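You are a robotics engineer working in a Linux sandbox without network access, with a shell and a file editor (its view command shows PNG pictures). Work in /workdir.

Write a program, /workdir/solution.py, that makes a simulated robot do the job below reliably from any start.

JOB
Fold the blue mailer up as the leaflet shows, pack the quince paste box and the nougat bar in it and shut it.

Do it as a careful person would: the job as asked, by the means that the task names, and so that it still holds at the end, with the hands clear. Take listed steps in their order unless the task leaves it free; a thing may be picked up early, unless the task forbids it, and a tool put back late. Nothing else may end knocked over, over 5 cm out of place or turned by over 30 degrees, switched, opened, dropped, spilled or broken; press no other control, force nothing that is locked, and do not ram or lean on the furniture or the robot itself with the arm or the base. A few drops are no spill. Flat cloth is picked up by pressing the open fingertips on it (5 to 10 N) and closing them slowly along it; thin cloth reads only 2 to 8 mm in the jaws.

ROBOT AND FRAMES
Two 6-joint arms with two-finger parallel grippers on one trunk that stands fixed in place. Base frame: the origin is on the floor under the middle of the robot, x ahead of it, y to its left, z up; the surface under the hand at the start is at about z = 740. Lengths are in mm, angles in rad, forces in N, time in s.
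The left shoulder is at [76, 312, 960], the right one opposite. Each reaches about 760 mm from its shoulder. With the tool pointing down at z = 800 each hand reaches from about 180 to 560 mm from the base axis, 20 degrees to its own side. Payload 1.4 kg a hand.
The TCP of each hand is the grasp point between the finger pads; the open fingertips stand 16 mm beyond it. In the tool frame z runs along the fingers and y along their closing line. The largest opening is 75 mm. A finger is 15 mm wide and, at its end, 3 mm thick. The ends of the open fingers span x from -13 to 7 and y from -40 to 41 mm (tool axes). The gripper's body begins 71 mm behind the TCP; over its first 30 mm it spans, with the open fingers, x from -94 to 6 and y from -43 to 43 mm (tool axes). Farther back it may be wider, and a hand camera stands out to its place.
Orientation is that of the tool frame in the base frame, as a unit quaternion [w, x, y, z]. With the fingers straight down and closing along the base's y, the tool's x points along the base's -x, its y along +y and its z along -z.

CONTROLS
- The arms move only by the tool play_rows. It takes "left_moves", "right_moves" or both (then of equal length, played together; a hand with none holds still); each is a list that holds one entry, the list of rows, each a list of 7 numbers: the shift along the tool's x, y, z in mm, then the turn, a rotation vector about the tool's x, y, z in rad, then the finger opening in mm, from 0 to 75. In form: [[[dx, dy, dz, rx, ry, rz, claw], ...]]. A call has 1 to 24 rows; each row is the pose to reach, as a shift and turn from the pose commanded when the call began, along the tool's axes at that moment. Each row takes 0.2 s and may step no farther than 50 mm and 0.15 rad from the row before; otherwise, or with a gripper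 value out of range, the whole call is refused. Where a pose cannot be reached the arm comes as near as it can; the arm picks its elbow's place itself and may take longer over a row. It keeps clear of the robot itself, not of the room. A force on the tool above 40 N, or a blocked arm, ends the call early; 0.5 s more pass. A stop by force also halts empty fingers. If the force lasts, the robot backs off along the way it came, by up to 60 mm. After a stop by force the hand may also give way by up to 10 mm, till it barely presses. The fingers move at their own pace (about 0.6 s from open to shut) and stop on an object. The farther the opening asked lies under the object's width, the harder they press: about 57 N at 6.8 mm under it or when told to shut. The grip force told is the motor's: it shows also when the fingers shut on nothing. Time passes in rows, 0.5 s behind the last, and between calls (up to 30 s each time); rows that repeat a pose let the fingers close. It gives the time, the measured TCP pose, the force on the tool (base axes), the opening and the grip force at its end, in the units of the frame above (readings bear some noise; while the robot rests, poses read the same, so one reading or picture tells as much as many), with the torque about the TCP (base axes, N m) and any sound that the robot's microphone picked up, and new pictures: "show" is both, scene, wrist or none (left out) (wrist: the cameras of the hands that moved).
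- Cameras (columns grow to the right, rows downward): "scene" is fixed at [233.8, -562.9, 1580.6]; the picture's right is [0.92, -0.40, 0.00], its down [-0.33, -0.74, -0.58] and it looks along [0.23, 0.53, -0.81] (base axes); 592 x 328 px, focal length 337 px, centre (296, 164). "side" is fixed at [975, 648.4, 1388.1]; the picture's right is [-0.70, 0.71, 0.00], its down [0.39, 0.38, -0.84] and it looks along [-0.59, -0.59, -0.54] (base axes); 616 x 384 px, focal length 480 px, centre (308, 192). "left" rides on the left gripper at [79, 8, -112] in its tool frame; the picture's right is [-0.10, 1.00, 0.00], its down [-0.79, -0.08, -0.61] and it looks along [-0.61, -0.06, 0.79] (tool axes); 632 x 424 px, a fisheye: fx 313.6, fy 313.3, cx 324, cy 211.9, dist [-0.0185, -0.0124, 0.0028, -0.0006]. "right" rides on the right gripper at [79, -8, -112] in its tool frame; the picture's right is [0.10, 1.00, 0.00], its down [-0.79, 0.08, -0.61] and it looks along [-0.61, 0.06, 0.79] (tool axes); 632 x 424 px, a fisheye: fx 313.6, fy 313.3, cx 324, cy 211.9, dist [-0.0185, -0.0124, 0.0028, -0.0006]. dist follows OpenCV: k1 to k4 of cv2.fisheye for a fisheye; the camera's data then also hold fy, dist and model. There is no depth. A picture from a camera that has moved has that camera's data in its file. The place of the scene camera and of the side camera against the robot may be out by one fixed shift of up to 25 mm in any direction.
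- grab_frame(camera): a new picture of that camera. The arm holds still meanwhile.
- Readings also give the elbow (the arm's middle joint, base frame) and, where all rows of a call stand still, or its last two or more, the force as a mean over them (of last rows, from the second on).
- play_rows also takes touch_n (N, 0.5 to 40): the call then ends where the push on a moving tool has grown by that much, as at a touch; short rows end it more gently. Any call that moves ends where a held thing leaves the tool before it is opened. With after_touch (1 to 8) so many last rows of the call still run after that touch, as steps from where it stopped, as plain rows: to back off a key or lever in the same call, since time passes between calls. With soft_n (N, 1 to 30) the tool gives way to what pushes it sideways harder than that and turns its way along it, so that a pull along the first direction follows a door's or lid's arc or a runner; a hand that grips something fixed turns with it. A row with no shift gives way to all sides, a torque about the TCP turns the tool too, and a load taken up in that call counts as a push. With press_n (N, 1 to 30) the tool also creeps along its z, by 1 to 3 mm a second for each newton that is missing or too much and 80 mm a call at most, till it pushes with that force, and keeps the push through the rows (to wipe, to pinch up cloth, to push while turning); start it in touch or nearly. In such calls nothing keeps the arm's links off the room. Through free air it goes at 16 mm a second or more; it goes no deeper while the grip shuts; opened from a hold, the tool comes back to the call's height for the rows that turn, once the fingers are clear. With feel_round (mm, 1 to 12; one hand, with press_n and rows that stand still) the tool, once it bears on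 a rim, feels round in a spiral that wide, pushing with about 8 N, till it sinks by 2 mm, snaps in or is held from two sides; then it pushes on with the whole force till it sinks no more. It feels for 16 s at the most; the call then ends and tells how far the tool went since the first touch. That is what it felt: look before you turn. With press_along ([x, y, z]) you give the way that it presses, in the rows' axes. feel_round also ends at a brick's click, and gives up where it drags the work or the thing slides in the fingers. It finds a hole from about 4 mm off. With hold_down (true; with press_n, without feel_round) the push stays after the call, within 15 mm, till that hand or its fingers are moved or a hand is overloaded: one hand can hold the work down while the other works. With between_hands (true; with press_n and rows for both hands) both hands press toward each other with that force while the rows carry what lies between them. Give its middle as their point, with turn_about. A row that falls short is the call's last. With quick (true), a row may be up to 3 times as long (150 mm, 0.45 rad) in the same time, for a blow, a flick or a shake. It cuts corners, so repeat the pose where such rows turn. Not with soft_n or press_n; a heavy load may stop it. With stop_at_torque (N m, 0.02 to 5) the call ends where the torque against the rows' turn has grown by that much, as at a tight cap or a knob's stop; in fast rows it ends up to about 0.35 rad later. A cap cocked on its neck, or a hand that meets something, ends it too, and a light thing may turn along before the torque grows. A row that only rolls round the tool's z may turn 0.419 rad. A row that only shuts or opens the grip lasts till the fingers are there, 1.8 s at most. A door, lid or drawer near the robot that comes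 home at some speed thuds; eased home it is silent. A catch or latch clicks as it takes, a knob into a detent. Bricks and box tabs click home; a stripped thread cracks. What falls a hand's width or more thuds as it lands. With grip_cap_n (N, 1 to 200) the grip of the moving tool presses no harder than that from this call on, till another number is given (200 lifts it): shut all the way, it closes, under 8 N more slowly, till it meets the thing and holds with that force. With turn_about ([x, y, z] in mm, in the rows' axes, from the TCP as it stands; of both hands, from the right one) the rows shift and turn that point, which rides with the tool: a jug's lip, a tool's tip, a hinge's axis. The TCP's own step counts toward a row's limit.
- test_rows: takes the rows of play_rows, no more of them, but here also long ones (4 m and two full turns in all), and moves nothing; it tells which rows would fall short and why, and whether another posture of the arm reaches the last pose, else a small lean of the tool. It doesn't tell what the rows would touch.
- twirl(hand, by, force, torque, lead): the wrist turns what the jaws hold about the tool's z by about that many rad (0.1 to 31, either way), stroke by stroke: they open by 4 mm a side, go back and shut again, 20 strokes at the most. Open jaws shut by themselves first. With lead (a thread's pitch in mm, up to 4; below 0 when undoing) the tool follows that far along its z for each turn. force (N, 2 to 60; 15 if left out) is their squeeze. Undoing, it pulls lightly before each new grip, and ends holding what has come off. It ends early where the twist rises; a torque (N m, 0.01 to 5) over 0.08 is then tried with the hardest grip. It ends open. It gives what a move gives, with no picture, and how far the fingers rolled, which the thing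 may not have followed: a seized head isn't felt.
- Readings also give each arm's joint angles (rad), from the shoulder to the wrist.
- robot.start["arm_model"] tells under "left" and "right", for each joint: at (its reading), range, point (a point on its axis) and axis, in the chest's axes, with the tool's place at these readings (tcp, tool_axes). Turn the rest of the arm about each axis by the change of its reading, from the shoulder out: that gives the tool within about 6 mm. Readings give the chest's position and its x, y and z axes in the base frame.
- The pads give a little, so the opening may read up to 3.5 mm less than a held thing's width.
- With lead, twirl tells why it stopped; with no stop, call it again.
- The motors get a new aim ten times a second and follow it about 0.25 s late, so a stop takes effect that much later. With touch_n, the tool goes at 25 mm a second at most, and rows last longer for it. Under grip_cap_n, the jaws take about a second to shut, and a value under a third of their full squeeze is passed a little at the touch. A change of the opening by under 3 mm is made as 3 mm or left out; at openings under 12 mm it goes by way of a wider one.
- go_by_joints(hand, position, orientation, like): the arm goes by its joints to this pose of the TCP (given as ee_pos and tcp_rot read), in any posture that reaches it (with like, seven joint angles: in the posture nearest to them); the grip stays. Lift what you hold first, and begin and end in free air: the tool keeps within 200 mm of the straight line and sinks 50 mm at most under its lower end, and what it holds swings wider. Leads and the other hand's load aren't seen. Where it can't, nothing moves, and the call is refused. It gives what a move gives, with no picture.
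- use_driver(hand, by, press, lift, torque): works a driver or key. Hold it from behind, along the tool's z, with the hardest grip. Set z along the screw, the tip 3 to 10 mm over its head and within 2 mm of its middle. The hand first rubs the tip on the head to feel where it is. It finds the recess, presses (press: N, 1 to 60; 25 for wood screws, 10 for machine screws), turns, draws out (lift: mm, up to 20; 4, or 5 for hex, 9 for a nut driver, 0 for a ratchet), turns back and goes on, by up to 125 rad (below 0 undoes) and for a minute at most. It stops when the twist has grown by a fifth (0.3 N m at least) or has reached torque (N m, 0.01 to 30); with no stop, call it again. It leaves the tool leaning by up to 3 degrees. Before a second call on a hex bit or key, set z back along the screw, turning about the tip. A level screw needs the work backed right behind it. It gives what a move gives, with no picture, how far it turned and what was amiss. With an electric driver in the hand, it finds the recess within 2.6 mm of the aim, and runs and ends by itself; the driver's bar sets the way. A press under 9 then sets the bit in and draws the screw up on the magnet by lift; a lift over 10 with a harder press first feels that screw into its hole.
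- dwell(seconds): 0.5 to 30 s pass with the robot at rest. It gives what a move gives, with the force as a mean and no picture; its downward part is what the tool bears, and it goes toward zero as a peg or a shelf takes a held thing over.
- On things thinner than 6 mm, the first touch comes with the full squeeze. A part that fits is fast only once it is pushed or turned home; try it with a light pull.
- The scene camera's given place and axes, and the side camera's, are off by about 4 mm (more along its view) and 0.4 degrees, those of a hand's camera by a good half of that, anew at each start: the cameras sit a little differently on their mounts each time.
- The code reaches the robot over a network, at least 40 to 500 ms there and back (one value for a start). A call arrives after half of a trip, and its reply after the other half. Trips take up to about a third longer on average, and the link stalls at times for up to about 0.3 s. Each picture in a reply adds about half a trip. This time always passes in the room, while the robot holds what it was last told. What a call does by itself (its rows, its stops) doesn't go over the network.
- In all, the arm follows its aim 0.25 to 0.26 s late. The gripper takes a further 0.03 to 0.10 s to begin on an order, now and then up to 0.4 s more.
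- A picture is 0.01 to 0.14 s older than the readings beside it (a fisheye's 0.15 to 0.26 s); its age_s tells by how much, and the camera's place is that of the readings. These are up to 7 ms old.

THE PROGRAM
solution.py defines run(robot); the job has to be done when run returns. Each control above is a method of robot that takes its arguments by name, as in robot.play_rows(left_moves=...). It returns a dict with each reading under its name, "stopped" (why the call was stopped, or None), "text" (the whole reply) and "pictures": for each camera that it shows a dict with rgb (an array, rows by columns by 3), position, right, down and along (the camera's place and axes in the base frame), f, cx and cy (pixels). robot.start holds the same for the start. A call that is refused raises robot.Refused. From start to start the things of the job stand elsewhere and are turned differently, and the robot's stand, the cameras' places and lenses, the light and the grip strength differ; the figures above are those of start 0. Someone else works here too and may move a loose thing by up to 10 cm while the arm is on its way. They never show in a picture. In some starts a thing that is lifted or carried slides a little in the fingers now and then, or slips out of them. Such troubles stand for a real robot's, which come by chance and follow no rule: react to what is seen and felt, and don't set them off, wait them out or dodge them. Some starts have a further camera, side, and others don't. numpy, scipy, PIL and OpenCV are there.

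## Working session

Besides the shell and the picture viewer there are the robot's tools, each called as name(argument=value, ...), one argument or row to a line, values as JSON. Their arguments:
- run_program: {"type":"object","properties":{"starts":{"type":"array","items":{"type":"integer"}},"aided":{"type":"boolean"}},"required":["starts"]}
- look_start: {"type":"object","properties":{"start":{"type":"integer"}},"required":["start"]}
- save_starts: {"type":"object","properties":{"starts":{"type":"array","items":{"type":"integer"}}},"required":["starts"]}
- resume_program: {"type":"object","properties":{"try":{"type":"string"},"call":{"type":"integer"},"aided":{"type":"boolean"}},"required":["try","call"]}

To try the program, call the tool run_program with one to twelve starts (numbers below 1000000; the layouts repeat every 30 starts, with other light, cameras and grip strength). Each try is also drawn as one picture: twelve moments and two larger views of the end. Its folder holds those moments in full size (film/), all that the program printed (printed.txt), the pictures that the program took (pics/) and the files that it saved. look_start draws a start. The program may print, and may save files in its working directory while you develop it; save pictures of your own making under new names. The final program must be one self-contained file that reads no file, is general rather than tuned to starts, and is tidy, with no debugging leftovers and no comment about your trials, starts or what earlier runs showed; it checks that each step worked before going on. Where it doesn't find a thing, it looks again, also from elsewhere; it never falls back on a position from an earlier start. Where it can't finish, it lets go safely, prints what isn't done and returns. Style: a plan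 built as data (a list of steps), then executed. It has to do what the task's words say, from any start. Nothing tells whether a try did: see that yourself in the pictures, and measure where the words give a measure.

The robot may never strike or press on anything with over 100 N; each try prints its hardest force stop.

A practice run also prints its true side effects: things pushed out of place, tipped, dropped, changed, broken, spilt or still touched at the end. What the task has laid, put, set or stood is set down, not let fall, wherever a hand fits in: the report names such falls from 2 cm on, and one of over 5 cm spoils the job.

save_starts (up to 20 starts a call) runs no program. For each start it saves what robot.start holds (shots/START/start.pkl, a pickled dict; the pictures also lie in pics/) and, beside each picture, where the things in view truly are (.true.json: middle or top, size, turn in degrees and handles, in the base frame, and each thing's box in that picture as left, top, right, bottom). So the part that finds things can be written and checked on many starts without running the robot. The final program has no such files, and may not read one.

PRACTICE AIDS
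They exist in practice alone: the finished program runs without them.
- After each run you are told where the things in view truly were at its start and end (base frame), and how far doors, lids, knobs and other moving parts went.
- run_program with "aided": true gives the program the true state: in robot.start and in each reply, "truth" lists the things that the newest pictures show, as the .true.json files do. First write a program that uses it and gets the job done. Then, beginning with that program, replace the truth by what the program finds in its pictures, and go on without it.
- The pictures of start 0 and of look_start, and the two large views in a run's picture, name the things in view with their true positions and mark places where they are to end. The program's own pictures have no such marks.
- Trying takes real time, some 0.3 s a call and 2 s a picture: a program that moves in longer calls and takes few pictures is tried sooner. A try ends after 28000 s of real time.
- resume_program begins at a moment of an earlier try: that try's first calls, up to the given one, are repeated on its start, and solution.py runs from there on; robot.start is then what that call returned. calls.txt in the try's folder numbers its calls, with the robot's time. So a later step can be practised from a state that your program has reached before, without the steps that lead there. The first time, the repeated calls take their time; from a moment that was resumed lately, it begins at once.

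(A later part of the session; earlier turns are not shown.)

resume_program(
  try="066_start115",
  call=535,
  aided=true,
)

```text
start 115: the program ran to its end; ended at 1219 s after 118 calls; force stops 1, the hardest at 43 N; side effects: none; picture: runs/067_start115/film.png
truly, at the start (base frame, mm): blue mailer middle [297.0, 87.0, 741.0], turned -68.0 degrees; quince paste box middle [282.0, 394.0, 749.0], turned 164.0 degrees; blue mailer inside top [301.0, 88.0, 743.0], turned -68.0 degrees; nougat bar middle [528.0, -174.0, 748.0], turned -73.0 degrees; blue mailer left wall top middle [235.0, 240.0, 741.0], turned to 0.0 degrees (shut 90.0, open 0.0); blue mailer left inner wall middle [222.0, 271.0, 741.0], turned to 0.0 degrees (shut 90.0, open 0.0); blue mailer left back ear middle [334.0, 233.0, 741.0], turned to 0.0 degrees (shut 90.0, open 0.0); blue mailer left outer wall middle [248.0, 207.0, 741.0], turned to -0.0 degrees (shut 90.0, open 0.0); blue mailer left lid wing middle [422.0, 257.0, 741.0], turned to 0.0 degrees (shut 90.0, open 0.0); blue mailer left front ear middle [169.0, 165.0, 741.0], turned to -0.0 degrees (shut 90.0, open 0.0); blue mailer back wall middle [381.0, 121.0, 741.0], turned to -0.0 degrees (shut 90.0, open 0.0); blue mailer lid middle [463.0, 155.0, 741.0], turned to -0.0 degrees (shut 90.0, open 0.0); blue mailer front wall middle [214.0, 53.0, 741.0], turned to 0.0 degrees (shut 90.0, open 0.0); blue mailer tuck flap middle [542.0, 187.0, 741.0], turned to -0.0 degrees (shut 90.0, open 0.0); blue mailer right back ear middle [426.0, 8.0, 741.0], turned to 0.0 degrees (shut 90.0, open 0.0); blue mailer right lid wing middle [506.0, 53.0, 741.0], turned to 0.0 degrees (shut 90.0, open 0.0)
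truly, at the end (base frame, mm): blue mailer middle [412.0, 26.0, 741.0], turned -86.0 degrees; quince paste box middle [378.0, 449.0, 749.0], turned 152.0 degrees; blue mailer inside top [416.0, 26.0, 743.0], turned -86.0 degrees; nougat bar middle [402.0, -431.0, 748.0], turned -88.0 degrees; blue mailer left lid wing middle [459.0, 140.0, 862.0], turned to 1.2 degrees (shut 90.0, open 0.0); blue mailer right inner wall middle [421.0, -100.0, 827.0], turned to 0.7 degrees (shut 90.0, open 0.0); blue mailer right lid wing middle [477.0, -80.0, 863.0], turned to -5.6 degrees (shut 90.0, open 0.0); blue mailer left wall top middle [405.0, 121.0, 805.0], turned to 83.6 degrees (shut 90.0, open 0.0); blue mailer right wall top middle [421.0, -110.0, 794.0], turned to 54.2 degrees (shut 90.0, open 0.0); blue mailer tuck flap middle [460.0, 29.0, 947.0], turned to -0.0 degrees (shut 90.0, open 0.0); blue mailer left outer wall middle [405.0, 124.0, 773.0], turned to 89.6 degrees (shut 90.0, open 0.0); blue mailer left inner wall middle [405.0, 117.0, 774.0], turned to 95.7 degrees (shut 90.0, open 0.0); blue mailer left back ear middle [438.0, 123.0, 772.0], turned to 89.5 degrees (shut 90.0, open 0.0); blue mailer right outer wall middle [420.0, -92.0, 766.0], turned to 51.6 degrees (shut 90.0, open 0.0); blue mailer right front ear middle [385.0, -70.0, 772.0], turned to 93.1 degrees (shut 90.0, open 0.0); blue mailer lid middle [467.0, 30.0, 862.0], turned to 6.9 degrees (shut 90.0, open 0.0)
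truly, parts that move: blue mailer left wall top turns from 90 (shut) to 0 (open) degrees: 0 at the start, 0 to 99.5 on the way, 83.6 at the end; blue mailer left inner wall turns from 90 (shut) to 0 (open) degrees: 0 at the start, 0 to 106.2 on the way, 95.7 at the end; blue mailer left back ear turns from 90 (shut) to 0 (open) degrees: 0 at the start, -22.6 to 156.6 on the way, 89.5 at the end; blue mailer left outer wall turns from 90 (shut) to 0 (open) degrees: -0 at the start, -0 to 90.4 on the way, 89.6 at the end; blue mailer left lid wing turns from 90 (shut) to 0 (open) degrees: 0 at the start, 0 to 3.8 on the way, 1.2 at the end; blue mailer left front ear turns from 90 (shut) to 0 (open) degrees: -0 at the start, -27.8 to 158.4 on the way, 89.5 at the end; blue mailer back wall turns from 90 (shut) to 0 (open) degrees: -0 at the start, -0 to 145.7 on the way, 88.3 at the end; blue mailer lid turns from 90 (shut) to 0 (open) degrees: -0 at the start, -0 to 21.8 on the way, 6.9 at the end
```

```bash
cd /workdir/dev; cat $(ls -d ../runs/* | tail -1)/out.txt | cut -c1-110 | tail -62
```

```text
550 l(94,-3,27) e(0,-1,0) F(-1,2,6) o8 |  
554 l(96,-5,26) e(5,-3,-2) F(-1,0,-2) o8 | (402,6,-90)  tilt3
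555 r(260,-10,65) e(1,-2,-4) F(-1,0,1) o0 |   tilt3
556 r(217,-12,3) e(3,-2,-3) F(4,2,-1) o0 |   tilt3
557 l(93,-6,26) e(4,-1,-1) F(3,-1,13) o9 | (405,7,-90) rI3 rT3 rO5
558 r(104,-11,94) e(-2,-1,0) F(3,-2,1) o0 |  rO85
559 r(96,-11,93) e(-2,0,0) F(3,-2,1) o0 |  L7 rO90
560 r(108,-10,87) e(7,1,2) F(5,-3,5) o20 |  rT5
561 r(113,-7,74) e(13,4,0) F(7,-1,6) o33 |  rI0 rT7 rbe92
562 r(115,-7,67) e(16,6,8) F(16,-5,15) o37 | (406,10,-89) rfe97 rbe97
563 r(119,-8,52) e(22,7,4) F(10,-2,12) o38 | (407,13,-88) lT82 rI8 rT9 rfe93 rbe93
564 r(118,-10,50) e(24,5,11) F(11,-4,15) o36 |  rI11 rT13 rfe97 rbe97
565 r(119,-7,48) e(25,8,18) F(12,-3,18) o32 |  rI6 rT25 rfe104 rbe104
566 r(122,-5,40) e(28,10,24) F(14,-4,27) o32 |  rI2 rT30 rfe109 rbe109
566 fold the right wall up and lock it: injected
567 r(128,-4,43) e(7,1,3) F(2,0,6) o33 |  rI5 rT28 rfe102 rbe102
568 r(113,-35,98) e(-1,-1,1) F(0,1,-1) o33 |  rT17 rfe93 rO88 rbe90
569 r(185,-37,127) e(1,-1,0) F(-3,2,-1) o33 |  rI1 rT13 rO51
579 look (0,-1,0) rI21/1 rT-2/13
585 l(91,-6,27) e(3,0,0) F(3,-2,5) o9 | (406,7,-89) 
589 l(94,-4,28) e(3,2,1) F(3,0,12) o9 |  
593 l(97,-5,26) e(6,-2,-2) F(-2,1,0) o9 | (403,6,-90)  tilt3
594 r(258,-2,66) e(2,-1,-3) F(0,-1,0) o0 |   tilt3
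595 r(206,-5,4) e(-2,-3,-3) F(0,2,-1) o0 |   tilt3
596 l(93,-4,28) e(-3,1,1) F(0,-3,14) o9 | (403,-1,-90) 
597 r(96,-3,94) e(1,-1,0) F(3,-2,1) o0 |  rI-1 rO89
598 r(94,-2,92) e(8,0,-2) F(6,-1,3) o0 |  rT10
599 r(105,-2,87) e(13,4,2) F(10,-3,8) o20 | (406,3,-90) rI-4
600 r(105,-2,88) e(11,5,1) F(11,-2,4) o19 |  
601 r(104,-1,88) e(10,5,1) F(11,1,2) o19 |  rbe92
602 r(104,-2,88) e(9,5,0) F(14,3,1) o19 |  
602 fold the right wall up and lock it: the inner wall does not bend
603 r(108,-1,88) e(4,1,0) F(1,0,1) o20 |  rbe90
604 r(124,-29,145) e(-1,2,2) F(-2,2,-1) o20 |  rI1 rT12
609 l(92,-47,79) e(-1,-1,1) F(-2,2,-1) o33 |  lI96
611 l(257,-54,256) e(1,0,-4) F(-1,-1,0) o0 |  rO50
620 l(96,-5,24) e(2,0,-3) F(1,-1,1) o9 | (407,6,-89) 
621 l(94,-3,27) e(0,2,1) F(0,-1,12) o9 |  
625 l(97,-4,26) e(6,-2,-2) F(-1,1,-1) o9 | (404,10,-89)  tilt2
626 r(261,-3,66) e(1,0,-3) F(-1,0,1) o0 |   tilt3
627 r(211,-5,5) e(-2,-3,-2) F(1,1,0) o0 |   tilt3
628 l(93,-4,26) e(-3,-1,0) F(1,-2,12) o9 | (405,4,-90) 
629 r(98,-4,94) e(-1,-1,0) F(1,-2,0) o0 |  rO87
630 r(96,-4,93) e(4,-1,-1) F(5,-3,3) o0 |  rI-2 rT10 rO90
631 r(105,-3,88) e(9,4,2) F(9,-3,6) o20 | (407,7,-89) 
632 r(105,-2,88) e(8,4,2) F(10,-1,7) o20 |  
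633 r(105,-2,89) e(8,5,1) F(11,1,4) o19 |  
634 r(105,-2,89) e(7,5,0) F(12,2,2) o19 |  
635 r(110,-3,77) e(8,7,3) F(14,-1,12) o33 | (409,14,-88) lT84 rI-8 rT14 rbe93
636 r(108,-1,63) e(7,10,4) F(14,-2,15) o38 |  rI0 rT80 rfe107 rbe108
637 r(111,-1,65) e(14,10,16) F(10,-5,15) o38 |  
638 r(106,-1,64) e(13,9,24) F(10,-6,22) o36 |  L5 rT97
639 r(104,-2,60) e(11,8,31) F(10,-10,29) o32 |  
640   ! stopped the force on t
640 fold the right wall up and lock it: the move ended early: stopped in row 3 (right hand): the force on the 
641 r(107,0,69) e(-1,0,1) F(2,-2,6) o33 |  rT93 rfe96 rbe96
642 r(100,-33,116) e(-3,-1,-8) F(0,1,0) o33 |  L7 rT62 rfe93 rO67
643 r(172,-35,147) e(-1,-1,-8) F(-2,1,-1) o33 |  rT54
644 r(270,-68,256) e(-1,2,-4) F(0,0,0) o0 |  rbe90
649 l(250,-48,256) e(2,3,-4) F(-1,-1,0) o0 |  rO52
653 [14] fold_side FAILED  
653 t=1218 real=415
```

```bash
cd /workdir; wc -l src/*.py
```

```text
  293 src/a_geometry.py
  273 src/b_vision.py
  213 src/c_motion.py
  139 src/d_job.py
  198 src/e_prepare.py
  254 src/f_walls.py
  139 src/g_sides.py
  149 src/h_close.py
   69 src/z_plan.py
 1727 total
```

```bash
cd /workdir; cat src/g_sides.py src/z_plan.py
```

```text
# ---------------------------------------------------------------- ears and side walls

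SIDE_STATION = (405, 0, -90)
WALL_Y = -10
WALL_HOME = {'outer wall': 90, 'wall top': 82, 'inner wall': 98, 'front ear': 90, 'back ear': 90}
WALL_SPRUNG = {'outer wall': 51, 'wall top': 48, 'inner wall': 52}

# The ear's angle, the fingertip's reach from the crease and its height, and the way the hand tilts.
EAR_PATHS = {
    'back': ((0, 42, 21, 0), (25, 41, 21, -10), (50, 38, 22, -20), (75, 31, 23, -32), (95, 28, 23, -44),
             (120, 34, 19, -46), (140, 40, 16, -48), (154, 43, 14, -48)),
    'front': ((0, 44, 27, -30), (28, 44, 27, -30), (55, 42, 27, -15), (90, 33, 27, 0), (120, 33, 27, 5),
              (140, 36, 27, 8), (154, 38, 27, 10)),
}

# The direction of the fingertip from the outer wall's crease, its distance from it, and the hand's lean.
WALL_LIFT = ((8, 108, 54), (20, 104, 54), (33, 100, 52), (45, 97, 50), (58, 95, 44), (70, 93, 38), (82, 92, 32), (89, 92, 28))

# The inner fingertip's x and z, the hand's lean, its opening, and its push inward and downward.
WALL_START = ((92, 93, 26, 0, 2, 0), (85, 89, 24, 20, 2.5, 1), (85, 90, 24, 20, 3.5, 1), (85, 91, 24, 20, 5, 1),
              (85, 92, 24, 20, 6.5, 1))
WALL_BREAK = ((77, 79, 20, 34, 2, 2), (72, 63, 15, 38, 2, 3.5))
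WALL_ROLL = ((67, 51, 10, 38, 1.5, 3), (65, 40, 5, 36, 1, 3), (66, 28, 0, 34, 0, 2), (66, 15, 0, 34, 0, 1))


def hold_for(job, hand):
    """Hold the mailer at the side station with the other hand."""
    holder = OTHER[hand]
    if f'{holder} outer wall' in job.locked and f'{hand} outer wall' not in job.locked:
        hold_side_wall(job, holder)
    else:
        hold_front(job, holder)
    carry(job, holder, SIDE_STATION)
    job.rig.move(holder, Way(push=down(10)), Way())
    job.look()


def fold_ear(job, hand, end):
    """Push an ear round with the shut fingers, so far that it springs back to square."""
    hold_for(job, hand)
    if end == 'back' and job.mailer.folds['back'] < 72:
        right_back_wall(job, hand)
    rig, side, name = job.rig, job.side(hand), f'{hand} {end} ear'
    sign, tilt_and_roll = (1, (55, 85)) if end == 'back' else (-1, (43, 0))

    def behind(angle, reach, z, toward, newtons=0.0):
        along, across = np.array([cos(angle), -sign * sin(angle), 0]), np.array([sin(angle), sign * cos(angle), 0])
        point = (95, 59 * sign, z) + reach * along + (5 if end == 'back' and angle > 110 else 7) * across
        return Way(side.slanted(point, toward, *tilt_and_roll), push=-newtons * side.vector(*across), pace=8)

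    now = min(job.mailer.folds[name], 85)
    path = [stage for stage in EAR_PATHS[end] if stage[0] > now - 10]
    entry = behind(now - 22, 42, *path[0][2:])
    margin = 4 * job.attempt + (6 + 45 * cos(job.mailer.folds['back']) if end == 'back' else 0)
    entry.T = pose(None, side.vector(0, sign * margin * (now < 20), 0)) @ entry.T
    job.unsure = {name: (-40, 120), end: (60, 100)}
    rig.travel(hand, raised(pose(None, side.vector(70, 0, 0)) @ entry.T, 45), opening=0)
    rig.move(hand, Way(drawn_back(entry.T, 35), pace=15), entry)
    rig.follow(hand, [behind(*stage, 0.8) for stage in path + path[-1:]], 0.5)
    rig.wait(5)
    job.mailer.folds[name] = 92
    rig.move(hand, *(behind(*stage) for stage in path[::-1] if stage[0] > 70))
    let_go(job, hand)


def right_back_wall(job, hand):
    """Push the back wall forward again by the lid's wing, if the ears have pressed it back."""
    def at(x, y):
        return job.side(hand).slanted((x, y, 125), 0, 50)

    job.rig.travel(hand, at(180, 140), opening=0)
    job.rig.move(hand, at(122, 140), Way(at(122, 48), pace=8), Way(rows=10), Way(at(122, 90), pace=4), Way(at(180, 95), pace=25))
    job.mailer.folds['back'] = 83
    job.go_home(hand)


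def fork(side, x, z, lean, opening=0, pitch=25):
    """The hand over the side wall, with its inner fingertip at x and z."""
    return side.upright((x, WALL_Y, z), 90, pitch, lean, (4, opening / 2 + 1.5, 15.5))


def fork_push(side, x, z, lean, opening, inward, downward):
    return Way(fork(side, x, z, lean, opening), opening, side.vector(-inward, 0, -downward), 4, 3)


def raise_flat_side(job, hand):
    """Get the fingers under a side wall, stand it up, and push its inner wall till the creases give."""
    rig, arm, side = job.rig, job.arms[hand], job.side(hand)
    level = tilt(job, OTHER[hand], 4)
    rig.travel(hand, fork(side, 255, 70, 54, 0, 15), opening=0)
    rig.move(hand, fork(side, 248, 25, 54, 0, 15), Way(fork(side, 240, 9, 54, 0, 15), pace=4), fork(side, 208, 7, 54, 0, 15),
             Way(), squeeze=FULL_GRIP)
    rig.move(OTHER[hand], level, Way(push=down(10)))
    rig.move(hand, *(Way(fork(side, 98.3 + r * cos(a), CARD / 2 + r * sin(a), lean, 0, np.interp(a, (0, 60), (15, 25))),
                         push=0.7 * side.vector(-sin(a), 0, cos(a)), pace=8) for a, r, lean in WALL_LIFT))
    for index, stage in enumerate(WALL_START):
        rig.follow(hand, [fork_push(side, *stage)])
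        if index and side.tip_of(arm.T, (4, arm.opening / 2 + 1.5, 15.5))[0] < 92:
            return rig.follow(hand, [fork_push(side, *stage) for stage in WALL_BREAK])
    raise Trouble('the inner wall does not bend')


def raise_curled_side(job, hand):
    """Set the open fingers over the top of a side wall that has sprung out again, and stand it up."""
    hinge = job.mailer.M @ pose(None, (98.3 * SIGN[hand], 0, 0))
    arc = [hinge @ pose(ry(SIGN[hand] * (90 - angle))) @ inv(hinge) @ fork(job.side(hand), 70, 57, 12, 40)
           for angle in np.linspace(max(job.mailer.folds[f'{hand} outer wall'], 45), 90, 6)]
    job.rig.travel(hand, drawn_back(arc[0], 70), opening=40)
    job.rig.move(hand, *(Way(T, pace=4) for T in arc), squeeze=FULL_GRIP)


def fold_side(job, hand):
    """Raise a side wall, roll its inner wall over the ears, and press its tabs home."""
    hold_for(job, hand)
    if job.mailer.folds['back'] < (85 if job.attempt else 80):
        right_back_wall(job, hand)
    rig, arm, side = job.rig, job.arms[hand], job.side(hand)

    def named(folds):
        return {f'{hand} {name}': angle for name, angle in folds.items()}

    curled = job.mailer.folds[f'{hand} wall top'] + job.mailer.folds[f'{hand} inner wall'] > 50
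    job.unsure = {name: (0, 100) for name in named(WALL_SPRUNG)}
    (raise_curled_side if curled else raise_flat_side)(job, hand)
    job.mailer.folds.update(named(WALL_SPRUNG))
    arm.bias = np.zeros(6)
    rig.follow(hand, [fork_push(side, *stage) for stage in WALL_ROLL], 0.3)
    arm.bias, rig.heard = np.zeros(6), ''
    rig.move(hand, Way(on_side_wall(side, WALL_Y, 17, 25), 9, FREE, rows=5), Way(opening=0, rows=3))
    for newtons in (8, 16, 22, 28):
        if rig.heard.count('click') < 2:
            rig.press(hand, down(newtons), squeeze=14)
    if 'click' in rig.heard:
        job.unsure = {}
        job.mailer.folds.update(named(WALL_HOME), front=89, back=89)
        job.locked |= {'back', *named(WALL_HOME)}
    let_go(job, hand)


# ---------------------------------------------------------------- the plan

@dataclass
class Step:
    """A step of the plan: what to do, and the least angle that each crease has to show afterward."""
    name: str
    action: callable
    arguments: tuple = ()
    folds: dict = field(default_factory=dict)
    tries: int = 3


PLAN = [
    Step('find the blank and measure the arms', calibrate, (6,)),
    Step('find the items', find_items),
    Step('set the quince paste box aside', set_aside, (QUINCE,), tries=6),
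    Step('set the nougat bar aside', set_aside, (NOUGAT,), tries=6),
    Step('lay the blank out', lay_out, (FRONT_STATION,)),
    Step('measure the arms at the station', calibrate, (9,)),
    Step('start the front wall', pry_front, (), {'front': 28}, 12),
    Step('fold the front wall up', fold_front, (), {'front': 80}),
    Step('fold the back wall up', fold_back, (), {'back': 80}),
    *(Step(f'fold the {hand} {end} ear in', fold_ear, (hand, end), {f'{hand} {end} ear': 86})
      for hand in HANDS[::-1] for end in ('back', 'front')),
    *(Step(f'fold the {hand} wall up and lock it', fold_side, (hand,), {f'{hand} outer wall': 85}) for hand in HANDS),
    Step('pack the quince paste box', pack, (QUINCE,), tries=6),
    Step('pack the nougat bar', pack, (NOUGAT,), tries=6),
    *(Step(f'fold the {hand} wing', fold_wing, (hand,), {f'{hand} wing': 83}) for hand in HANDS),
    Step('fold the flap and bend the lid forward', fold_flap, (), {'flap': 44, 'lid': 10}),
    Step('shut the lid', shut_lid, (), {'lid': 85}, 4),
]


def recover(job):
    """After trouble, free both hands and look at the mailer again."""
    for hand in sorted(HANDS, key=lambda hand: job.holds[hand] is not None):
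        any(succeeds(f'free the {hand} hand', let_go, job, hand, lift) for lift in (0, 40, 80))
    if job.sightings:
        succeeds('look again', job.look)


def succeeds(name, action, *arguments):
    try:
        action(*arguments)
    except (Trouble, ValueError) as trouble:
        print(f'{name}: {trouble}')
        return False
    return True


def carry_out(job, step):
    """Do one step of the plan, and again if it has not worked. Tells whether it is done."""
    for job.attempt in range(step.tries):
        if not (succeeds(step.name, step.action, job, *step.arguments) and (not step.folds or succeeds(step.name, job.look))):
            recover(job)
            if not step.folds:
                continue
        if all(job.mailer.folds[name] >= least - min(2 * job.attempt, 4) for name, least in step.folds.items()):
            return True
    return False


def run(robot):
    job = Job(robot)
    for number, step in enumerate(PLAN):
        if not carry_out(job, step):
            recover(job)
            print('Not done: ' + '; '.join(step.name for step in PLAN[number:]))
            return
```

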